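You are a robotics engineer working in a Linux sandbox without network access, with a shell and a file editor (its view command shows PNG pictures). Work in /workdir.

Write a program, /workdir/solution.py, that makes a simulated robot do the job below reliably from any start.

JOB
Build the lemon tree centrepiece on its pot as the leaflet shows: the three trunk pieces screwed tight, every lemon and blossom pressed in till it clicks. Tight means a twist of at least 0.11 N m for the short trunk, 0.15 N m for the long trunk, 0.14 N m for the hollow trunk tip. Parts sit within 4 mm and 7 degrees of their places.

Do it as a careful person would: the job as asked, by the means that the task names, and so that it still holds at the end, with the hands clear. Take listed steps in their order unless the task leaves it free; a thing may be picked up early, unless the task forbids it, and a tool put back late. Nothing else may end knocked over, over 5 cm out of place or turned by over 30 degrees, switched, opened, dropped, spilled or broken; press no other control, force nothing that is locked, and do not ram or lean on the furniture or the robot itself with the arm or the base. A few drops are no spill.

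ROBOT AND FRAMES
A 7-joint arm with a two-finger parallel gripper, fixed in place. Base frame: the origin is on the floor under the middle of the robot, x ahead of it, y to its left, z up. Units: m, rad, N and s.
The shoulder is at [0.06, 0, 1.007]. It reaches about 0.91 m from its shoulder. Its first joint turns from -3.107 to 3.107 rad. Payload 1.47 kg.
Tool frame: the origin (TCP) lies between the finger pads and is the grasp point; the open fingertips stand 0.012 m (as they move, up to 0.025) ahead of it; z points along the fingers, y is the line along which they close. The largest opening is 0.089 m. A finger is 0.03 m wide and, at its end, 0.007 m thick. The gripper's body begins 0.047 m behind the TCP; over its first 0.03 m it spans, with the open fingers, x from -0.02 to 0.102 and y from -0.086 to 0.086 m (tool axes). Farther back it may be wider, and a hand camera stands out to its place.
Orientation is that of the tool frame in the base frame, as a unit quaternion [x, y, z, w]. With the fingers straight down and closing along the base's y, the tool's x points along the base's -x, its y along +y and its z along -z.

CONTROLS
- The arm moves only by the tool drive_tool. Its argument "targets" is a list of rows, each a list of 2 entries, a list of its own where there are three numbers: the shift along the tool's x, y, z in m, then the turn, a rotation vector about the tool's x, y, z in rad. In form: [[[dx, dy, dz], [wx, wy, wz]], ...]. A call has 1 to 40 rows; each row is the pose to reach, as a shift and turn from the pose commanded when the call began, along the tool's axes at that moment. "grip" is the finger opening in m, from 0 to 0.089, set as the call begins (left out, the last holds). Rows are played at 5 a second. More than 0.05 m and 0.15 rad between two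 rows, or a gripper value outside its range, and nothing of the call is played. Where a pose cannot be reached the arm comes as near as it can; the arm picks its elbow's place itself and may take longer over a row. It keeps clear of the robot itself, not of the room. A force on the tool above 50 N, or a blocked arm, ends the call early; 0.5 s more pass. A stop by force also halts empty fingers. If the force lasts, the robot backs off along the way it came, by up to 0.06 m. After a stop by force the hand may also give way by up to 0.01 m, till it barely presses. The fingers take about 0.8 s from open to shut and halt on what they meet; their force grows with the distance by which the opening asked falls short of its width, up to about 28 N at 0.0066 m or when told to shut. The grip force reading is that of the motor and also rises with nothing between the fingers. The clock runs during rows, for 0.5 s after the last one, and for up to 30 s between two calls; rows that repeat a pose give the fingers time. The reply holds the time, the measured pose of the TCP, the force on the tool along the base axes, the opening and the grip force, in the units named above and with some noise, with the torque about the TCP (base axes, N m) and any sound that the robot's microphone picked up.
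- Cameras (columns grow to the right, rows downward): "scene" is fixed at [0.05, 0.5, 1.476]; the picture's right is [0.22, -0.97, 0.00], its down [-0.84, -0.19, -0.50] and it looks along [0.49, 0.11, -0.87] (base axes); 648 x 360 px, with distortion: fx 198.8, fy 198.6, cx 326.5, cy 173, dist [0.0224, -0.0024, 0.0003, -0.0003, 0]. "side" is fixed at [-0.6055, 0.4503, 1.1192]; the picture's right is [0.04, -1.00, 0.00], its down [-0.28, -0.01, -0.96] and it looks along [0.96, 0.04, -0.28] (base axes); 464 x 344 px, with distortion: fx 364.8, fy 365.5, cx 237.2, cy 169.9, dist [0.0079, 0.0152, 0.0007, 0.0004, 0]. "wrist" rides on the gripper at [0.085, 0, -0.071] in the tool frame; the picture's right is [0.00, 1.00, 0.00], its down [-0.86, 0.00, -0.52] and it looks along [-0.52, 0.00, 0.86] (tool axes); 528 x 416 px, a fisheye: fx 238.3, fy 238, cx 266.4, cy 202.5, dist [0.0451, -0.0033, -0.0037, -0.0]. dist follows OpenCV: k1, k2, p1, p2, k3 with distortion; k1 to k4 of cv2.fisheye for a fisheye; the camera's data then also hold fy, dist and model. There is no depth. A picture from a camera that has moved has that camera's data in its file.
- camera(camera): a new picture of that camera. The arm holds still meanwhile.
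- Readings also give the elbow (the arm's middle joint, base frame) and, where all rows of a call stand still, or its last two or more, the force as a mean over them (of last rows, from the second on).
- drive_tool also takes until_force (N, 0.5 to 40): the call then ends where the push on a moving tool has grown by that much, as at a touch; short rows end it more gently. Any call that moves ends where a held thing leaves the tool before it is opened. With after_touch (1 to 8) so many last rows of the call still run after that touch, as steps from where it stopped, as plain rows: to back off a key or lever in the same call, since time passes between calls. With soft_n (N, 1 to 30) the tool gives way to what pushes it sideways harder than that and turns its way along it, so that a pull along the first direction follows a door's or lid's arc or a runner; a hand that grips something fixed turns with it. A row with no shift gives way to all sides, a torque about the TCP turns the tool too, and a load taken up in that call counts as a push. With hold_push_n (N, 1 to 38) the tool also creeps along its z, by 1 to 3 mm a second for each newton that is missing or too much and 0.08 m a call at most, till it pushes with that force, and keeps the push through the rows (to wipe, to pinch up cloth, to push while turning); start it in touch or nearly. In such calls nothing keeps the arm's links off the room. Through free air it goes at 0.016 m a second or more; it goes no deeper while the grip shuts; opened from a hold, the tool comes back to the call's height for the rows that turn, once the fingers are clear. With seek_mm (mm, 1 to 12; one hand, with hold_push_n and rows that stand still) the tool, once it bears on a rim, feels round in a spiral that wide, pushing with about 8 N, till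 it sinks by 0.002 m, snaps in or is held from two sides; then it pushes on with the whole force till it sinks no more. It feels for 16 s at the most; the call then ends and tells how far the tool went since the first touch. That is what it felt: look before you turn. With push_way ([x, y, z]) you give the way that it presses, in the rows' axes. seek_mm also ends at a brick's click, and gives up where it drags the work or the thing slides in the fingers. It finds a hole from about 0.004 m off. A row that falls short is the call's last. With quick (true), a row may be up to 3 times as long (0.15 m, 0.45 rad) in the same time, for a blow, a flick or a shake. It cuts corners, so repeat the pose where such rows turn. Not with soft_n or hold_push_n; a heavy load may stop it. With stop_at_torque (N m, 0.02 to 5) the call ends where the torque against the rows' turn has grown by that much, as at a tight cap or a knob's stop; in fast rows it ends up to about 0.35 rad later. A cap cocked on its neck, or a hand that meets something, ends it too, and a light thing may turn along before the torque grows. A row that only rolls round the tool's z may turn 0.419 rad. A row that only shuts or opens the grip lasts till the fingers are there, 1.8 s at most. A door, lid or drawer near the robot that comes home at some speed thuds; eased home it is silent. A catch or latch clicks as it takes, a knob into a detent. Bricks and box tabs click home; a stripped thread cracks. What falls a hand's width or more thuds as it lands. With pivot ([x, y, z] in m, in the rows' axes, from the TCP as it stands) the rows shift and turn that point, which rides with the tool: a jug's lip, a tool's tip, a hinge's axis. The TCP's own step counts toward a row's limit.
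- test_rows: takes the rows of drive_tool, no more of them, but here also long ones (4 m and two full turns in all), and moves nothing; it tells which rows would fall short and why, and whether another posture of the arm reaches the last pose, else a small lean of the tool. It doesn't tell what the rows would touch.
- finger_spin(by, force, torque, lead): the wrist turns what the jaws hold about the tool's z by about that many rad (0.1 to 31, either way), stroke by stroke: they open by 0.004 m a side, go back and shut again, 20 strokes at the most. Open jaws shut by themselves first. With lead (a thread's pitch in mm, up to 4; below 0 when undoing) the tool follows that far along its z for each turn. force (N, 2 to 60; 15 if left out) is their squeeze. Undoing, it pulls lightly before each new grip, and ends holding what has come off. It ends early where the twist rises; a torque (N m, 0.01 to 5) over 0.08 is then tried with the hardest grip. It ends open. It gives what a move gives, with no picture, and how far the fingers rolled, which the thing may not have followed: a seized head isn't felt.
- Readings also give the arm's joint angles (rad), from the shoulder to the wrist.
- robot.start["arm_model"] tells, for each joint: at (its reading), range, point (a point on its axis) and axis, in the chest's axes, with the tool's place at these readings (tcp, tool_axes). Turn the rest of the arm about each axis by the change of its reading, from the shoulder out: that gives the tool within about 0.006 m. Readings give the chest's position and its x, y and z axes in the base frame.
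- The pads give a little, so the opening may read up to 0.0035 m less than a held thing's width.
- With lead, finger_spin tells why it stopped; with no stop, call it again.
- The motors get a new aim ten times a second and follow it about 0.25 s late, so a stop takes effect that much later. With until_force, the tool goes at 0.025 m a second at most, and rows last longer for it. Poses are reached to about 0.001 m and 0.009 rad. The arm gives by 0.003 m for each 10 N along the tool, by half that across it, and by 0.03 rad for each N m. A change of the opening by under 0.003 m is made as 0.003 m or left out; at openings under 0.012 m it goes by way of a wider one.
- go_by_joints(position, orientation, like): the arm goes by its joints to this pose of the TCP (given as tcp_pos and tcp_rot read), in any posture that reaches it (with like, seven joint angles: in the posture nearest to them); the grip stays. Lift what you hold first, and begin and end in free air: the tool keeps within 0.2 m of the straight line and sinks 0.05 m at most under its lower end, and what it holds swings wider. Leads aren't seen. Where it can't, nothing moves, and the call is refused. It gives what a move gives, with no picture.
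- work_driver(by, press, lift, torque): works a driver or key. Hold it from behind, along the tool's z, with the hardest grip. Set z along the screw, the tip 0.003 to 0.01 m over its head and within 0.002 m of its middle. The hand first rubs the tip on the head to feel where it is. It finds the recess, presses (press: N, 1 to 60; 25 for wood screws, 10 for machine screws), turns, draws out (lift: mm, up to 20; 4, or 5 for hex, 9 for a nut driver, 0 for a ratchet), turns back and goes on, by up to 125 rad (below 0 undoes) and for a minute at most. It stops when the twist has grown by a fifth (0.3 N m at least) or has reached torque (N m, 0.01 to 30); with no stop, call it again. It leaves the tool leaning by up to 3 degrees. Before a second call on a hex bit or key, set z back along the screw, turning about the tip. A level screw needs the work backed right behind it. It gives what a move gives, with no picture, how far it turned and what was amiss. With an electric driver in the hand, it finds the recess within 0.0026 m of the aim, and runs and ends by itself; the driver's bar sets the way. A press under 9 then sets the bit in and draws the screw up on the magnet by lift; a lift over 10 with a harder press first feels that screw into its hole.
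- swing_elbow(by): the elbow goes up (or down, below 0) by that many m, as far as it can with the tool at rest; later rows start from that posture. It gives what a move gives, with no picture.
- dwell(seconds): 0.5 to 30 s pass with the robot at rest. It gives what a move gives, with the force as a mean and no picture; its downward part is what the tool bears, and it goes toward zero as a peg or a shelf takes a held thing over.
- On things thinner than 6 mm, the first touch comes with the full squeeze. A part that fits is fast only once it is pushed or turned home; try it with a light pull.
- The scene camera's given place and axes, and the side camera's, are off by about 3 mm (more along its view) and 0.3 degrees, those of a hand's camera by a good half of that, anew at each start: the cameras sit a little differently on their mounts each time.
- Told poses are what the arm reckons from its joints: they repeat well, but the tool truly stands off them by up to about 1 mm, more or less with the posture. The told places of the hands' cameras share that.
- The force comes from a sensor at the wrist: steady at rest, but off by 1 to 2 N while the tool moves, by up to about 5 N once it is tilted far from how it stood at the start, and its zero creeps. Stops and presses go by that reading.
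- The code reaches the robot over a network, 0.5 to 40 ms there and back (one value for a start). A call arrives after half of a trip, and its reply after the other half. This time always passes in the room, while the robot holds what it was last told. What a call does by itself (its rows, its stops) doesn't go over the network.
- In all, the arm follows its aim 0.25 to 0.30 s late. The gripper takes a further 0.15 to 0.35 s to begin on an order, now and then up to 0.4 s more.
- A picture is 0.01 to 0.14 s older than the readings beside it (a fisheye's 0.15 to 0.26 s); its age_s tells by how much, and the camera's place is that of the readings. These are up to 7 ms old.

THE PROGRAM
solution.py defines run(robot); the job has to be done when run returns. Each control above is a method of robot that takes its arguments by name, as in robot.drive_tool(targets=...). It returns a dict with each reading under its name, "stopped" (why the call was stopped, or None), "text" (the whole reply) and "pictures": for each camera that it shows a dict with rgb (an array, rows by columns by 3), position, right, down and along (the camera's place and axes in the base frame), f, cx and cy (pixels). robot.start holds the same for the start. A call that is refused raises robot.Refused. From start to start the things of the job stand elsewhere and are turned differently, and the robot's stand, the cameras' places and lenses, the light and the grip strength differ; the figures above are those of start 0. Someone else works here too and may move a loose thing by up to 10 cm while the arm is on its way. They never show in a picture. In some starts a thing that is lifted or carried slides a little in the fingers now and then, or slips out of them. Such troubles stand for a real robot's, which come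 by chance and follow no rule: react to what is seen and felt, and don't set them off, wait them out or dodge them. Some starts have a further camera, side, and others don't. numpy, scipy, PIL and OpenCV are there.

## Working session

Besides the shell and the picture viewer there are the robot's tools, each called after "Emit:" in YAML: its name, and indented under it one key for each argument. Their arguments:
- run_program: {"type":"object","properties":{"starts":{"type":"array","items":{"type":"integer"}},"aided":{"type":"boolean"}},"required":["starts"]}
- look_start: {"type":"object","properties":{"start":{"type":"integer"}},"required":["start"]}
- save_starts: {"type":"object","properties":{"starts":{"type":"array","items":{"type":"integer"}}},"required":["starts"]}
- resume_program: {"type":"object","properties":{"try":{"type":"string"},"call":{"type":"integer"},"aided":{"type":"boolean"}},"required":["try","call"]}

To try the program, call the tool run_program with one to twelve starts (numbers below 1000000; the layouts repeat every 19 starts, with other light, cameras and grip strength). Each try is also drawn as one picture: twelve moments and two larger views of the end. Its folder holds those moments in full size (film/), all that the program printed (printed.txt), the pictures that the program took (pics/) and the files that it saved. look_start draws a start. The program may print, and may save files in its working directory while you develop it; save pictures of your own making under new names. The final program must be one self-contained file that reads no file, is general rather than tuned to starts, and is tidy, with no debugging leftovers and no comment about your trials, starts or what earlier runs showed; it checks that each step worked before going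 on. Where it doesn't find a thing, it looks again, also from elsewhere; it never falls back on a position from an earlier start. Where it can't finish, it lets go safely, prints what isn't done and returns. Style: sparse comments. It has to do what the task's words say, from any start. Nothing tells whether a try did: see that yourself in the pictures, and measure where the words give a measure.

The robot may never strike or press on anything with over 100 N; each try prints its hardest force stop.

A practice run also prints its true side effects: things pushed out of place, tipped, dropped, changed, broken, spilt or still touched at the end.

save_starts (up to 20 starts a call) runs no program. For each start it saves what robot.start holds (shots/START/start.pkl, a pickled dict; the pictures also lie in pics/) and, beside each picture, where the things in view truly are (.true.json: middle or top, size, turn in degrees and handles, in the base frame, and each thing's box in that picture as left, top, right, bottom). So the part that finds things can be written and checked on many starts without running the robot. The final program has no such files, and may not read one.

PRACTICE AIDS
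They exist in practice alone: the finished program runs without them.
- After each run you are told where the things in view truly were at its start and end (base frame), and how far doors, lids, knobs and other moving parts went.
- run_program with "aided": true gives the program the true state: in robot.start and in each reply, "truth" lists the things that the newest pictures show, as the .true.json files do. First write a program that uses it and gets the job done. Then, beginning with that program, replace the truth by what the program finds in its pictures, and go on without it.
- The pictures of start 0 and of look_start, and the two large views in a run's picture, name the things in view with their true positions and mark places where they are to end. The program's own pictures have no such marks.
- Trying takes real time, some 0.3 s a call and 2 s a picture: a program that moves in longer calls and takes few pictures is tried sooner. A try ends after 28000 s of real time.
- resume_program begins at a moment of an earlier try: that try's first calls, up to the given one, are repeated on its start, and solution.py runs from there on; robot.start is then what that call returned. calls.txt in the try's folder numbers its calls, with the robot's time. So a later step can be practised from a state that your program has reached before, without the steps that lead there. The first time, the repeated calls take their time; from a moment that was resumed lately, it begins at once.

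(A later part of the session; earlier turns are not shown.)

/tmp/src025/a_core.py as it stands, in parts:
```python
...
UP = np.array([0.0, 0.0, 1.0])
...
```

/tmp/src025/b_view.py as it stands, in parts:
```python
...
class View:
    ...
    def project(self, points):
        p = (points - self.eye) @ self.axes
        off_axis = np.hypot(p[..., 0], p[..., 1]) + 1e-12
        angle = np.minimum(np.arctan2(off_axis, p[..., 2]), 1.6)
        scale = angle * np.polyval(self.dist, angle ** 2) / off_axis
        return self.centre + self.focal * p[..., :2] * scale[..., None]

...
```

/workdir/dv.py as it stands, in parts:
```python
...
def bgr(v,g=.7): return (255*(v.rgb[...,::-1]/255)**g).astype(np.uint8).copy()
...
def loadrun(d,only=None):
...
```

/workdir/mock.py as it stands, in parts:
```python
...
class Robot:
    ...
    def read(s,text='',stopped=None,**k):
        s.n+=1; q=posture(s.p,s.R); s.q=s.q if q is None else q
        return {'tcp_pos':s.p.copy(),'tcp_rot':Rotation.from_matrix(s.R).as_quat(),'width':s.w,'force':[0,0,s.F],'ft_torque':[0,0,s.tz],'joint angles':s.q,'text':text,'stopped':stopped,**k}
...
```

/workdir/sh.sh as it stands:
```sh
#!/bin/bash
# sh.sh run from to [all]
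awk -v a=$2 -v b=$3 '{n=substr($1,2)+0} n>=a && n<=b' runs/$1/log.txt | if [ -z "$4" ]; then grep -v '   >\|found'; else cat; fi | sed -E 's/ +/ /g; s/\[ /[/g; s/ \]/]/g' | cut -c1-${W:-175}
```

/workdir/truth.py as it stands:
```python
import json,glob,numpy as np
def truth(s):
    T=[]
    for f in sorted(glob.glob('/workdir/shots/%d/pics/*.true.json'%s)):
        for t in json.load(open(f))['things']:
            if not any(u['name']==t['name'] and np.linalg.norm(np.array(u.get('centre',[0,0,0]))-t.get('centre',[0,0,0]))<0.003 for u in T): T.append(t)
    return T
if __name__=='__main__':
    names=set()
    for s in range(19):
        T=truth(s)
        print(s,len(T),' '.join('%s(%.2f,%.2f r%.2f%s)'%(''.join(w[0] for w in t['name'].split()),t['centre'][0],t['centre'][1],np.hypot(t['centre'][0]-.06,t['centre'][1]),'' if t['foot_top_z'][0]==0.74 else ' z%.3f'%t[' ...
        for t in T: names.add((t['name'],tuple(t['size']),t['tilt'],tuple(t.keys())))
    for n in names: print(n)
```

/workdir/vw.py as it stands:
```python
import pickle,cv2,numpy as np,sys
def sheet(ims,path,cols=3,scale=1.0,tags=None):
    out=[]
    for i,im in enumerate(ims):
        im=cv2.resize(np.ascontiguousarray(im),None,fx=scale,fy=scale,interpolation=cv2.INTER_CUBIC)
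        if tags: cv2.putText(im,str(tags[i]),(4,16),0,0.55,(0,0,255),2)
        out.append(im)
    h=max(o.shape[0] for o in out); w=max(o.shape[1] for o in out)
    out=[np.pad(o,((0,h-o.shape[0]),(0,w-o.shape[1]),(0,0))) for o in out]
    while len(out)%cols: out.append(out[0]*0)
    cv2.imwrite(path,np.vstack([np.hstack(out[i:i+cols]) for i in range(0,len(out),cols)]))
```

View /workdir/runs/025_start63/film.png

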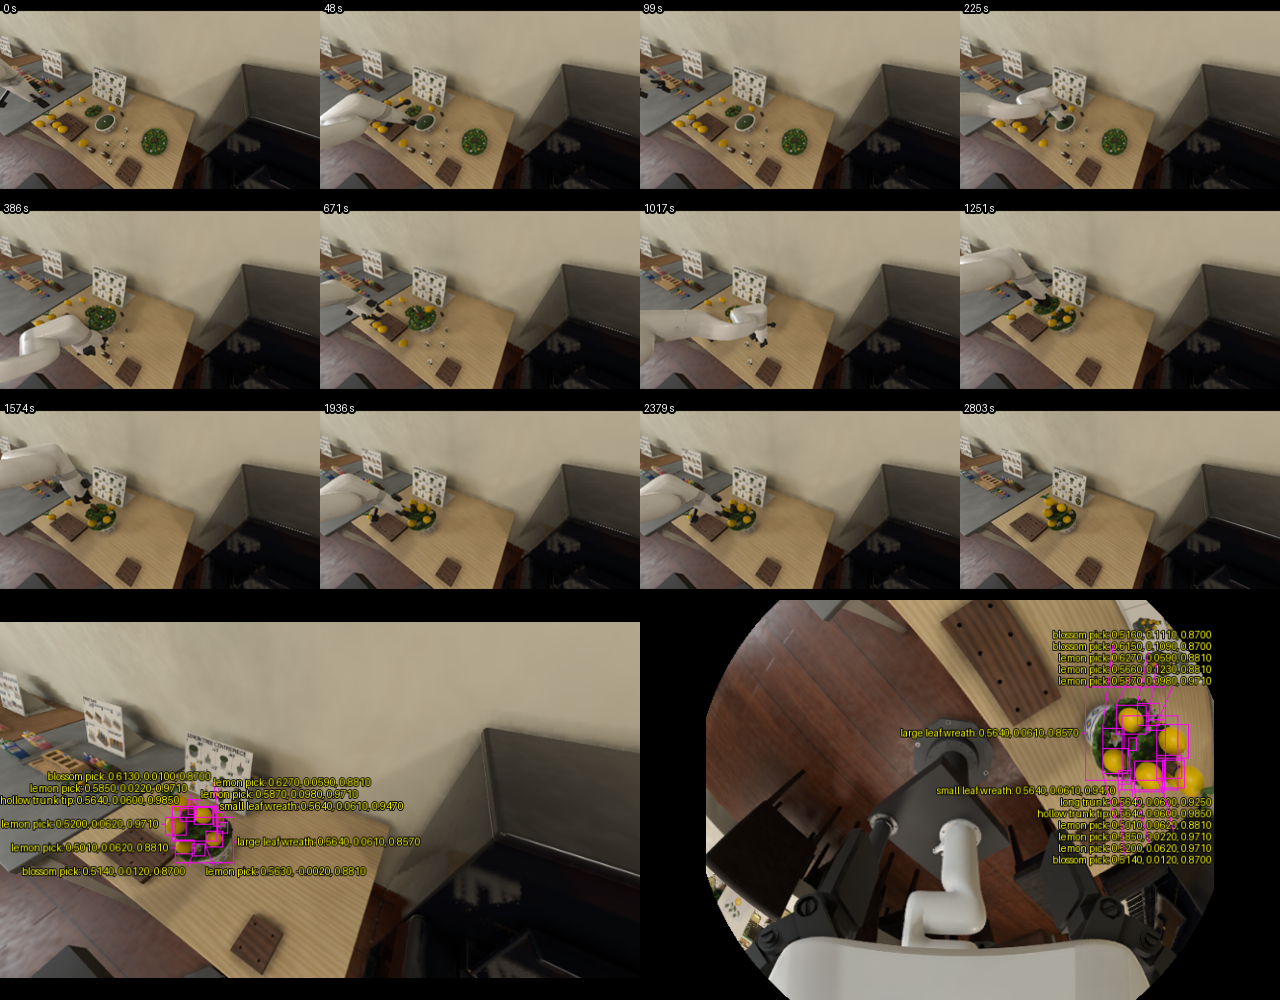

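```bash
cd /workdir && W=170 ./sh.sh 025_start63 1213 1900 | grep -v "peck [0-9][0-9]\|peck [3-9]\|foot" | head -70
```

```text
#1213 plan lemon [0.6873 0.1358 0.738] score 1.05 tilt 0.30 entry 0.013
#1213 detours ()
#1219 measure lemon [-1.1 -2. -0.8] [0. 0. 0.] 0.88 [0.6862 0.1337 0.7372] | true-me [0.8 1.3 2.8] tilt 0/0.0
#1219 measure lemon [-1.1 -2. -0.8] [0. 0. 0.] 0.88 [0.6862 0.1337 0.7372] | true-me [0.8 1.3 2.8] tilt 0/0.0
#1224 measure lemon [0. -0.3 0.3] [0. 0. 0.] 0.85 [0.6862 0.1334 0.7375] | true-me [0.8 1.6 2.5] tilt 0/0.0
#1224 measure lemon [-1. -1.8 -0.1] [0. 0. 0.] 0.90 [0.6864 0.134 0.7379] | true-me [0.6 1. 2.1] tilt 0/0.0
#1228 measure lemon [0.4 -0. 0.3] [0. 0. 0.] 0.73 [0.6868 0.1339 0.7382] | true-me [0.2 1.1 1.8] tilt 0/0.0
#1228 measure lemon [-0.6 -1.7 0.2] [0. 0. 0.] 0.78 [0.6867 0.1341 0.7382] | true-me [0.3 0.9 1.8] tilt 0/0.0
#1236 held True [-0.2 0.6 -0.1] [-3.2 -3.2 1.8] 0.68 | true-me [-0.3 1.2 1.3] tilt 0/0.3
#1236 held False [-0.7 0.7 0.1] [-4.3 -10.4 1.3] 0.68 | true-me [-0.3 1.4 1.4] tilt 0/0.6
#1242 held True [-0. 0.4 0.2] [-7.1 -2.1 4.8] 0.50 | true-me [-1.6 -0.1 1.3] tilt 0/0.7
#1242 held False [-1.2 0.4 1.8] [-3.8 -10.2 -0.] 0.54 | true-me [-2.9 0.2 2.5] tilt 0/0.8
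#1242 measure small wreath [0.7 0.4 0.1] [0. 0. 0.] 0.54 [0.5642 0.0612 0.931] | true-me [-0.2 -0.2 1.] tilt 0/0.3
#1247 held True [0. -0. -0.] [0.1 0. 0.] 0.50 | true-me [-1.4 -0.3 1.] tilt 1/0.2
#1247 held False [-0.8 -0. 1.4] [0.5 -0.3 -4.4] 0.48 | true-me [-2.5 -0. 2.2] tilt 1/0.1
#1247 measure small wreath [0.4 0.1 0.] [-0. 0. 0.1] 0.52 [0.5646 0.0612 0.9311] | true-me [-0.6 -0.3 0.9] tilt 0/0.3
#1250 held True [-0.3 -0.6 0.6] [15.2 -3.6 -7.1] 0.60 | true-me [-2.4 -0.2 2.2] tilt 1/0.7
#1250 held False [-1.2 -0.4 1.5] [9.8 -9.9 -1.8] 0.58 | true-me [-3.2 0.1 2.9] tilt 1/0.5
#1257 peck 0 [0.1 -0.3 -1.2] [-0.04 -0.01 1.8]
#1263 peck 1 [0.4 0.2 -0.9] [0. 0.42 1.82]
#1270 peck 2 [-0. -0.1 -1.1] [-0.21 0.06 2.45]
#1362 PRINT Setback: the lemon does not go in
#1369 held True [-0.1 0.6 0.3] [-14.8 0.7 2.] 0.48 | true-me [-2.7 -0.5 2.] tilt 2/0.9
#1369 held False [-0.3 0.5 0.9] [-9.6 12.4 1.] 0.50 | true-me [-3.5 -0.3 2.5] tilt 2/0.8
#1369 measure small wreath [-0. 0.1 -0.] [-0. 0. 0.2] 0.57 [0.5646 0.0613 0.931] | true-me [-0.6 -0.4 1.] tilt 0/0.3
#1374 held True [-0. -0.1 -0.1] [-0.2 -0. 0.] 0.52 | true-me [-2.5 -0.3 2.5] tilt 2/0.2
#1374 held False [-0.3 -0.1 0.4] [0.5 -0.1 -5.1] 0.49 | true-me [-2.9 -0.2 2.9] tilt 2/0.1
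#1374 measure small wreath [0.4 0.2 -0.1] [0. 0. -0.2] 0.56 [0.565 0.0615 0.931] | true-me [-1. -0.5 1.] tilt 0/0.3
#1377 held True [-0.1 -0.5 0.3] [12.1 1.3 -3.5] 0.55 | true-me [-2.8 -0.1 2.6] tilt 2/0.6
#1377 held False [-0.1 -0.5 0.6] [11.7 10.9 -1.6] 0.53 | true-me [-3.3 -0. 2.8] tilt 2/0.7
#1385 peck 0 [-0.3 -0.2 -1.6] [-0.57 -0.18 2.17]
#1392 peck 1 [0.8 0. -1.5] [-0.29 0.6 2.16]
#1397 peck 2 [0.5 -0.1 -1.7] [-0.25 -0.04 2.4]
#1785 PRINT Setback: the lemon does not go in
#1792 held True [-0.1 -0.6 -0.2] [13.3 0.1 -3.1] 0.38 | true-me [1.7 -0.2 2.] tilt 4/0.9
#1792 held False [0.7 -0.5 -0.4] [12.1 25.7 -2.] 0.41 | true-me [1.9 -0.2 2.1] tilt 4/1.5
#1796 held True [-0. -0.1 0.] [2.6 -0.1 -0.6] 0.37 | true-me [1.8 0.1 2.1] tilt 4/0.2
#1796 held False [-0.1 -0.2 0.1] [4.3 -0.3 -0.4] 0.38 | true-me [1.9 0.1 2.2] tilt 4/0.2
#1845 tree [-4. 0. 2.3] 0.2869675
#1845 round 9 2 2 [('lemon', array([431.9, -150.9, 758.6]), np.float32(0.75))]
#1858 round 12 2 2 [('lemon', array([431.2, -150.5, 760.5]), np.float32(0.79))]
#1871 measure small wreath [-0.3 -0.4 -0.3] [0. -0. -15.1] 0.55 [0.5646 0.061 0.9307] | true-me [-0.6 -0.1 1.3] tilt 0/0.3
#1871 measure trunk tip [0.2 0.2 -0.1] [0. -0.1 0.] 0.59 [0.5646 0.0602 0.9604] | true-me [-0.6 -0.2 1.6] tilt 0/0.0
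#1871 plan lemon [0.4312 -0.1505 0.7605] score -0.04 tilt 0.75 entry 0.013
#1871 detours ()
#1877 measure lemon [-1.6 0.2 -0.3] [-1.7 -1. -0.1] 0.88 [0.4297 -0.1503 0.7602] | true-me [0.7 0. 1.9] tilt 88/88.6
#1877 measure lemon [-1.6 0.2 -0.3] [-1.7 -1. -0.1] 0.88 [0.4297 -0.1503 0.7602] | true-me [0.7 0. 1.9] tilt 88/88.6
#1882 measure lemon [0.1 -0.6 -0.4] [-2.4 -2.9 13.4] 0.82 [0.4298 -0.1508 0.7598] | true-me [0.7 0.1 2.2] tilt 88/88.4
#1882 measure lemon [-1.5 -0.1 -0.6] [-0.9 2.5 5.3] 0.85 [0.4298 -0.1505 0.7599] | true-me [0.6 0. 2.3] tilt 88/88.8
#1885 measure lemon [-0.3 0.2 -1.6] [-1.3 -15.7 -4.] 0.81 [0.4294 -0.1504 0.7583] | true-me [1. 0. 3.4] tilt 88/87.9
#1885 measure lemon [-1.6 0. -1.9] [-14.7 -11.6 3.4] 0.85 [0.4296 -0.1505 0.7586] | true-me [0.8 0. 3.2] tilt 88/88.1
#1893 held True [-0. -0.2 -0.3] [-2.7 -0.4 2.1] 0.71 | true-me [0.4 -0.7 2.8] tilt 88/88.1
#1893 held False [0. -0.2 -0.4] [-4.3 -0.8 1.7] 0.71 | true-me [0.3 -0.7 2.7] tilt 88/88.0
#1899 held True [-0.1 0.1 0.1] [-2.7 -1.1 3.7] 0.43 | true-me [-2.9 -0.2 0.8] tilt 0/0.1
#1899 held False [-0.8 0.2 1.6] [-5.6 0.1 3.2] 0.44 | true-me [-4.5 0.3 1.3] tilt 0/0.2
#1899 measure small wreath [1.1 -0.7 0.4] [-0. 0.1 0.6] 0.43 [0.566 0.0606 0.9311] | true-me [-1.9 0.4 0.9] tilt 0/0.3
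```

```bash
cd /workdir && W=170 ./sh.sh 025_start63 1213 1790 | grep "peck" | sed 's/#[0-9]* peck //' | paste - - - | column -t -s$'\t' | cut -c1-150; W=150 ./sh.sh 025_start63 1248 1272 all | grep '>'
```

```text
#1248 > drive 6 t1843 [518. 63.6 999.2] M [-0.2 0.9 0.4] Tz -0.05 w 0.0472 
#1251 > drive 6 t1845 [519. 64.3 999.2] M [-0.2 0.8 0.4] Tz -0.05 w 0.0472 
#1252 > drive 6 t1846 [518.2 63.6 1000.1] M [-0.4 1. 0.3] Tz -0.05 w 0.0472 
#1253 > drive 6 t1848 [519. 64.2 1000.1] M [-0.4 0.9 0.2] Tz -0.04 w 0.0472 
#1254 > drive 6 t1849 [518.5 63.8 999.2] M [-0.4 0.8 0.1] Tz -0.05 w 0.0472 
#1255 > drive t1850 [518.3 63.8 997.9] M [-0.3 0.7 0.2] Tz -0.04 w 0.0472 
#1256 > drive t1851 [518.3 63.7 996.8] M [-0.1 0.9 0.3] Tz -0.06 w 0.0472 
#1257 > drive t1852 [518.4 63.9 995.3] M [-0.5 0.8 1.9] Tz -0.04 w 0.0472 
#1258 > drive t1853 [518.6 64. 997.8] F [-0.2 1. 0.3] Tz -0.06 w 0.0472 
#1259 > drive 6 t1854 [518.7 64.2 997.6] M [-0.5 0.9 0.3] Tz -0.05 w 0.0472 
#1260 > drive 6 t1855 [518.2 65. 996.8] M [-0.4 0.8 0.2] Tz -0.04 w 0.0472 
#1261 > drive 6 t1856 [517.4 64.6 996.8] M [-0.3 0.7 0.3] Tz -0.04 w 0.0472 
#1262 > drive 6 t1858 [517.4 64.6 996.8] M [-0.3 0.7 0.3] Tz -0.04 w 0.0472 
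#1263 > drive t1859 [518.7 64.3 995.6] M [-0.3 1.1 2.1] Tz -0.05 w 0.0472 
#1264 > drive t1859 [518.2 64.1 997.4] F [-0.4 0.8 0.4] Tz -0.04 w 0.0472 
#1265 > drive 6 t1860 [518.3 64.3 997.4] M [-0.4 0.8 0.3] Tz -0.05 w 0.0472 
#1266 > drive 6 t1862 [517.8 64.9 997.3] M [-0.3 0.7 0.2] Tz -0.04 w 0.0472 
#1267 > drive 6 t1863 [517.9 64.8 996.2] M [-0.3 0.6 0.2] Tz -0.03 w 0.0472 
#1268 > drive 6 t1864 [518.4 64.1 997.4] M [-0.5 0.6 0.3] Tz -0.03 w 0.0472 
#1269 > drive t1865 [518.2 64. 996.1] M [-0.5 0.6 0.3] Tz -0.03 w 0.0472 
#1270 > drive t1866 [518.3 64. 995.4] M [-0.7 0.7 2.7] Tz -0.04 w 0.0472 
#1271 > drive t1867 [518.2 64.1 997.2] F [-0.5 0.8 0.3] Tz -0.04 w 0.0472 
#1272 > drive 6 t1868 [517.7 65. 997.1] M [-0.5 0.8 0.3] Tz -0.04 w 0.0472 bash: column: command not found
```

```bash
cd /workdir && cat > /tmp/b.py <<'E'
from dv import *
ims=[]
for run,ns in (('025_start63',(1247,1250,1377)),('025_start71',(707,710,837)),('025_start68',(1115,1118,1250))):
    V=loadrun(run,(ns[0]-6,ns[-1]+6)); 
    for n in ns:
        v=V[min(V,key=lambda k:abs(k-n))]; c=v.project(v.tcp-.04*UP); x,y=c.astype(int); h=45
        im=cv2.resize(bgr(v,.6)[y-h:y+h,x-h:x+h],None,fx=4,fy=4,interpolation=cv2.INTER_CUBIC); cv2.putText(im,str(v.n),(4,16),0,.5,(0,0,255),2); ims.append(im)
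cv2.imwrite('v/a.png',np.vstack([np.hstack(ims[i:i+3]) for i in (0,3,6)]))
E
python3 -c "exec(open('/tmp/b.py').read())"; W=150 ./sh.sh 025_start71 690 840 | grep -v "peck 1[0-9]\|foot\|False"; W=150 ./sh.sh 025_start68 1095 1260 | grep -v "peck 1[0-9]\|peck [3-9]\|foot\|False"
```

```text
#692 measure blossom [-0.3 -0.4 0.1] [0. 0. 0.] 0.65 [0.4088 0.1392 0.7384] | true-me [0.2 -0.2 1.1] tilt 0/0.0
#692 measure blossom [0.7 -0.8 -1.5] [0. 0. 0.] 0.55 [0.409 0.1395 0.7382] | true-me [-0. -0.5 1.3] tilt 0/0.0
#700 held True [0. 0.2 -0.4] [-6.2 0.6 0.8] 0.59 | true-me [-0. 1. 1.] tilt 0/0.4
#705 held True [0. -0. -0.] [-0. 0. -0.] 0.50 | true-me [-0.6 -0.4 1.5] tilt 0/0.3
#705 measure large wreath [-0.6 -0.1 0.] [-0. -0.1 -0.5] 0.58 [0.5144 0.2103 0.8403] | true-me [-0.4 0.7 1.7] tilt 0/0.1
#709 held True [-0. -0. -0.1] [0.2 -0. -0.1] 0.35 | true-me [-0.7 -0.4 0.9] tilt 0/0.2
#709 measure large wreath [-0.4 0.1 0.1] [-0. -0. -0.3] 0.61 [0.514 0.2104 0.8404] | true-me [-0. 0.6 1.6] tilt 0/0.1
#712 held True [-0.1 -0.2 -0.1] [4.8 -0.5 -1.4] 0.35 | true-me [-0.8 -0.3 1.3] tilt 0/0.4
#719 peck 0 [0.7 -0.6 0.6] [-0.43 -0.2 2.79]
#726 peck 1 [0.2 -0.5 0.3] [-0.12 -0.14 2.32]
#733 peck 2 [-0.7 0.6 0.2] [-0.82 -0.33 3.6]
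#740 peck 3 [-0.3 0.4 0.2] [-0.75 -0.3 3.77]
#747 peck 4 [0.1 -0.8 0.1] [-0.15 -0.13 2.34]
#754 peck 5 [0. -0.8 0.3] [0.25 -0.56 3.39]
#761 peck 6 [-0.2 -0.6 0.2] [-0.25 -0.19 2.12]
#768 peck 7 [-1.5 -0.2 0.2] [-0.23 -0.1 2.31]
#775 peck 8 [0.1 -0.1 0.4] [-0.05 0.73 2.47]
#782 peck 9 [-0.4 -0.7 0.3] [0. -0.05 1.88]
#822 PRINT Setback: the blossom does not go in
#827 held True [0.1 0.1 0.1] [-0.6 0. 0.2] 0.55 | true-me [-0.6 -0.3 1.8] tilt 0/0.3
#827 measure large wreath [0. -0. -0.1] [0. -0. 0.5] 0.59 [0.5141 0.2104 0.8404] | true-me [-0.1 0.6 1.6] tilt 0/0.1
#831 held True [-0. -0.1 -0.] [-0.1 -0. 0.] 0.38 | true-me [-1.2 -0.8 1.7] tilt 0/0.2
#831 measure large wreath [-0.1 -0.2 -0.2] [0. -0.1 0.3] 0.61 [0.514 0.2102 0.8402] | true-me [0. 0.8 1.8] tilt 0/0.1
#834 held True [0. -0.1 0.] [-0.2 -0. 0.1] 0.32 | true-me [-0.3 -1.5 1.9] tilt 0/0.2
#1098 measure lemon [0.2 -0.3 0.5] [0. 0. 0.] 0.67 [0.425 0.4915 0.7386] | true-me [1. 0.5 1.4] tilt 0/0.0
#1098 measure lemon [0.6 -0.4 -0.1] [0. 0. 0.] 0.78 [0.4252 0.492 0.739] | true-me [0.8 0. 1.] tilt 0/0.0
#1106 held True [0.1 -0.8 0.4] [-0.1 -0. 0.] 0.53 | true-me [0.3 -0.1 1.5] tilt 0/0.0
#1111 held True [0.2 -0. 0.5] [0.4 0. -0.] 0.53 | true-me [0.3 -0.1 2.2] tilt 1/0.2
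#1111 measure small wreath [0.3 -0. -0.1] [-0. -0. -0.3] 0.53 [0.6138 0.0103 0.9306] | true-me [0.2 -0.3 1.4] tilt 0/0.2
#1116 held True [-0.2 0.1 -0.5] [-0.4 -0. -0.] 0.66 | true-me [0.5 -0.5 1.9] tilt 4/0.2
#1116 measure small wreath [-0.1 -0.4 -0.] [0. -0. 0.] 0.64 [0.6136 0.0099 0.9306] | true-me [0.4 0.1 1.4] tilt 0/0.2
#1119 held True [-0. 0.1 -0.1] [-0.3 -0. 0.] 0.61 | true-me [1. -0.8 2.1] tilt 4/0.2
#1127 peck 0 [1.1 0.4 -1.2] [-0.24 0.23 2.84]
#1134 peck 1 [-0.2 -0.3 -1.] [-0.65 0.1 3.01]
#1141 peck 2 [0.4 0.7 -1.] [0.09 0.13 1.69]
#1233 PRINT Setback: the lemon does not go in
#1240 held True [-0.1 -0. 0.] [-0.6 0. 0.] 0.62 | true-me [0.3 -0.3 1.9] tilt 5/0.2
#1240 measure small wreath [0.2 0.1 -0.1] [-0. -0. -0.2] 0.63 [0.6139 0.01 0.9305] | true-me [0.1 0. 1.5] tilt 0/0.2
#1245 held True [-0. 0. 0.] [-0.3 -0. 0.] 0.63 | true-me [0.9 -0.3 2.] tilt 5/0.2
#1245 measure small wreath [-0. -0.2 -0.1] [0. -0. 0.] 0.66 [0.6138 0.0098 0.9305] | true-me [0.2 0.2 1.5] tilt 0/0.2
#1248 held True [0. 0. 0.] [-0.4 0. 0.] 0.60 | true-me [1.1 -1. 2.3] tilt 5/0.1
#1252 peck 0 [0.2 0.1 -1.1] [0.07 0.06 1.63]
#1259 peck 1 [-0.1 0.3 -1.2] [1.44 -0.47 2.11]
```

View /workdir/v/a.png

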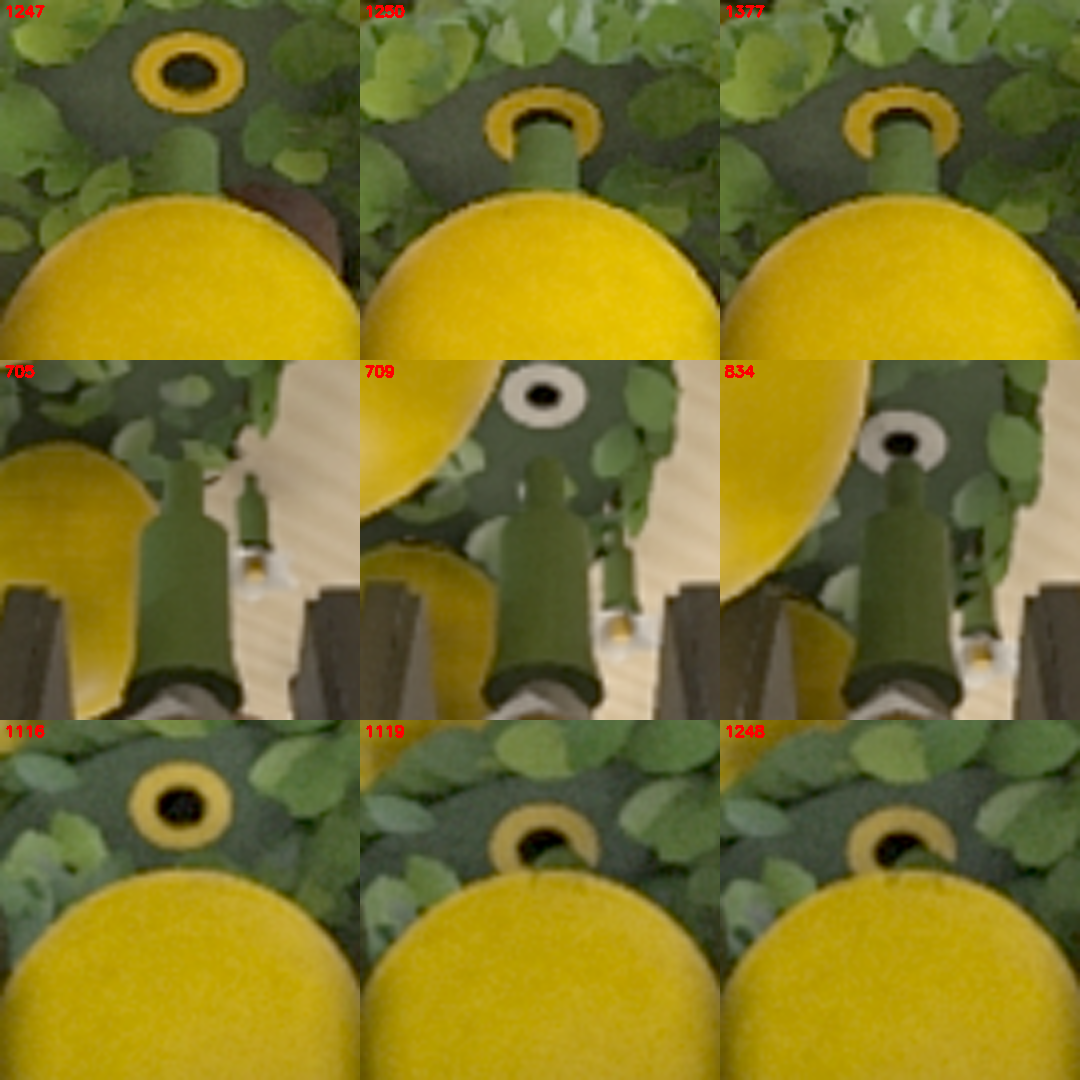

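```bash
cd /workdir && cat > /tmp/b.py <<'E'
import re,numpy as np,cv2
ims=[]
for run,a,b in (('63',1213,1790),('71',690,1250),('68',1095,1500),('70',972,1241),('72',1451,1606),('65',1068,1201)):
    im=np.full((400,400,3),255,np.uint8); k=0
    for l in open('runs/025_start%s/log.txt'%run):
        m=re.match(r'#(\d+) peck (\d+) \[(.*?)\] \[(.*?)\]',l)
        if m and a<=int(m.group(1))<=b:
            p=np.array(m.group(3).split(),float); f=np.array(m.group(4).split(),float); k+=m.group(2)=='0'
            c=(200+p[:2]*[40,-40]).astype(int); col=(0,200,0) if p[2]<-4 else (255,0,0) if k==1 else (0,0,255)
            cv2.circle(im,tuple(c.tolist()),4,col,-1); cv2.line(im,tuple(c.tolist()),tuple((c+f[:2]*[40,-40]/max(f[2],1.5)).astype(int).tolist()),col); cv2.putText(im,'%.1f'%p[2],tuple((c+4).tolist()),0,.3,(0,0,0))
    cv2.putText(im,run,(4,16),0,.6,(0,0,0),2); cv2.drawMarker(im,(200,200),(0,0,0)); im[0]=im[:,0]=0; ims.append(im)
cv2.imwrite('v/a.png',np.vstack([np.hstack(ims[:3]),np.hstack(ims[3:])]))
E
python3 /tmp/b.py; W=150 ./sh.sh 025_start71 712 748 all | grep '>\|peck'
```

```text
#713 > drive 6 t1073 [557.1 154.2 919.2] M [-0.1 -0.1 -0.7] Tz -0.02 w 0.0307 
#714 > drive 6 t1074 [555.6 153.9 918.1] M [-0.2 -0. -0.9] Tz -0.01 w 0.0307 
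#715 > drive 6 t1075 [556.8 154.3 918.] M [-0.2 -0. -0.8] Tz -0.01 w 0.0307 
#716 > drive 6 t1077 [556.8 154.3 918.] M [-0.2 -0. -0.8] Tz -0.01 w 0.0307 
#717 > drive t1078 [556.5 153.6 917.1] M [-0. -0.1 -0.9] Tz -0.02 w 0.0307 
#718 > drive t1079 [556.7 153.5 916.3] M [-0.1 -0.1 -0.9] Tz -0.01 w 0.0307 
#719 > drive t1080 [557. 153.5 916.1] M [-0.6 -0.2 2.] Tz 0.0 w 0.0307 
#719 peck 0 [0.7 -0.6 0.6] [-0.43 -0.2 2.79]
#720 > drive t1081 [555.7 154.1 916.5] F [0.1 -0.2 -0.7] Tz -0.03 w 0.0307 
#721 > drive 6 t1082 [556.6 153.5 917.6] M [-0.1 -0. -0.8] Tz -0.01 w 0.0307 
#722 > drive 6 t1083 [556.6 153.5 917.6] M [-0.1 -0. -0.8] Tz -0.02 w 0.0307 
#723 > drive 6 t1084 [556.1 154.8 917.7] M [-0. -0. -0.8] Tz -0.01 w 0.0307 
#724 > drive 6 t1085 [556.6 153.8 916.6] M [-0.1 0.1 -0.9] Tz -0.01 w 0.0307 
#725 > drive t1086 [556.6 153.6 915.9] M [0. 0. -0.6] Tz -0.01 w 0.0307 
#726 > drive t1088 [556.7 153.6 915.8] M [-0.2 -0. 1.4] Tz -0.02 w 0.0307 
#726 peck 1 [0.2 -0.5 0.3] [-0.12 -0.14 2.32]
#727 > drive t1088 [556.5 153.7 916.8] F [-0.2 0. -0.7] Tz -0.02 w 0.0307 
#728 > drive 6 t1090 [556.6 154.6 917.6] M [-0. 0.1 -0.8] Tz -0.01 w 0.0307 
#729 > drive 6 t1091 [556.1 153.5 917.6] M [-0. 0. -0.8] Tz -0.01 w 0.0307 
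#730 > drive 6 t1092 [556.1 153.5 917.6] M [-0. 0. -0.8] Tz -0.01 w 0.0307 
#731 > drive 6 t1093 [555.5 154.7 916.8] M [-0. 0. -0.8] Tz -0.02 w 0.0307 
#732 > drive t1094 [555.6 154.7 915.8] M [0. -0. -0.3] Tz -0.02 w 0.0307 
#733 > drive t1095 [555.7 154.8 915.7] M [-0.9 -0.3 2.8] Tz -0.01 w 0.0307 
#733 peck 2 [-0.7 0.6 0.2] [-0.82 -0.33 3.6]
#734 > drive t1096 [555.6 154.6 916.6] F [-0.1 0.1 -0.9] Tz -0.01 w 0.0307 
#735 > drive 6 t1097 [555.7 155. 917.7] M [-0.1 0.1 -0.9] Tz -0.02 w 0.0307 
#736 > drive 6 t1098 [556.2 153.5 917.7] M [-0.1 0. -0.9] Tz -0.01 w 0.0307 
#737 > drive 6 t1099 [556.2 153.5 917.7] M [-0.1 0. -0.9] Tz 0.0 w 0.0307 
#738 > drive 6 t1100 [555.6 154.8 916.4] M [-0.1 0.1 -0.9] Tz -0.02 w 0.0307 
#739 > drive t1102 [555.9 154.6 915.8] M [-0. 0. -0.1] Tz -0.02 w 0.0307 
#740 > drive t1103 [556.1 154.6 915.7] M [-0.9 -0.2 2.9] Tz -0.01 w 0.0307 
#740 peck 3 [-0.3 0.4 0.2] [-0.75 -0.3 3.77]
#741 > drive t1104 [555.8 154.6 916.6] F [0. 0. -0.8] Tz -0.01 w 0.0307 
#742 > drive 6 t1105 [555.5 153.7 917.6] M [-0.1 -0.1 -0.8] Tz -0.02 w 0.0307 
#743 > drive 6 t1106 [555.5 153.7 917.6] M [-0. -0.1 -0.8] Tz -0.01 w 0.0307 
#744 > drive 6 t1107 [555.9 154.6 916.6] M [-0. -0. -0.9] Tz -0.02 w 0.0307 
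#745 > drive 6 t1108 [556.6 153.2 917.8] M [-0.1 -0. -0.8] Tz 0.0 w 0.0307 
#746 > drive t1109 [556.5 153.2 915.6] M [-0.1 -0. -0.5] Tz -0.02 w 0.0307 
#747 > drive t1110 [556.6 153.3 915.6] M [-0.2 -0.1 1.6] Tz -0.01 w 0.0307 
#747 peck 4 [0.1 -0.8 0.1] [-0.15 -0.13 2.34]
#748 > drive t1111 [556.1 153.3 917.6] F [-0.1 -0.1 -1.] Tz -0.02 w 0.0307 
```

View /workdir/v/a.png

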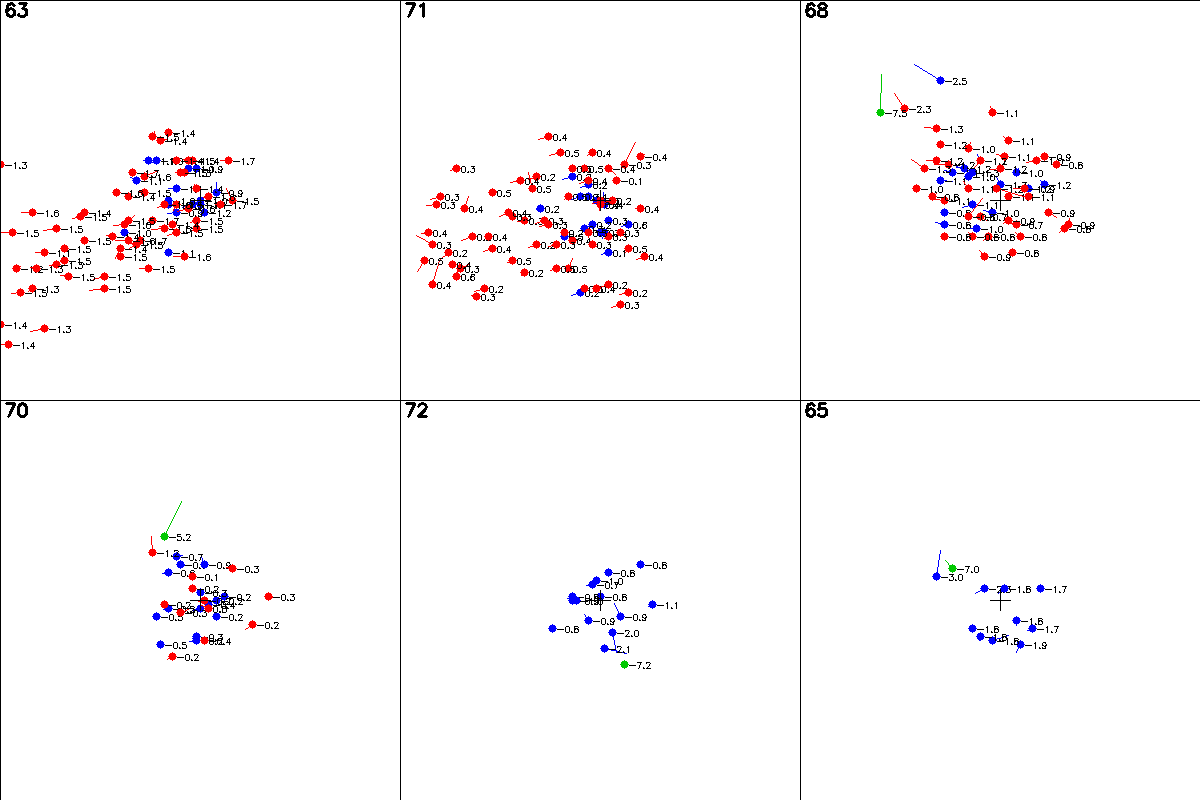

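```bash
cd /workdir && cat > pecks.py <<'E'
import re,glob,numpy as np,cv2,pickle
S=[]
for d in sorted(glob.glob('runs/02[145]*')):
    seq=[]
    for l in open(d+'/log.txt'):
        m=re.match(r'#(\d+) peck (\d+) \[(.*?)\] \[(.*?)\]',l)
        if ' plan ' in l: kind=l.split('plan ')[1].split(' [')[0]
        if m:
            if m.group(2)=='0': seq=[]
            seq.append(np.array((m.group(3)+' '+m.group(4)).split(),float))
        m=re.match(r'#(\d+) down \[(.*?)\]',l)
        if m: S.append((d[5:],kind,np.array(seq),np.array(m.group(2).split(),float)))
pickle.dump(S,open('/tmp/pecks.pkl','wb'))
ims=[]
for K in ('lemon','blossom','leafy lemon'):
    a=np.full((400,400,3),255,np.uint8); b=a.copy()
    for d,kind,seq,hole in S:
        if kind!=K: continue
        if len(seq)>2: rim=np.quantile(seq[:-1,2],.7)
        for i,p in enumerate(seq):
            v=hole[:2]-p[:2]; r=np.linalg.norm(v)
            if i==len(seq)-1: cv2.circle(a,(int(r*100),390-int(np.random.rand()*20)),2,(0,160,0),-1); continue
            if len(seq)<=2: cv2.circle(a,(int(r*100),10+int(np.random.rand()*10)),2,(255,0,0),-1); continue
            sunk=rim-p[2]; cv2.circle(a,(int(r*100),int(100+sunk*100)),2,(0,0,255),-1)
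            f=p[3:5]/p[5]; cv2.circle(b,(int(200+200*f@v/r),int(100+sunk*100)),2,(0,0,255) if r<1.3 else (255,0,0),-1)
    for im in a,b:
        for t in range(0,400,100): cv2.line(im,(t,0),(t,400),(200,200,200)); cv2.line(im,(0,t),(400,t),(200,200,200))
    cv2.putText(a,K,(200,50),0,.6,(0,0,0),2); ims.append(np.vstack([a,b]))
cv2.imwrite('v/a.png',np.hstack(ims))
E
python3 pecks.py
```

```text
(no output)
```

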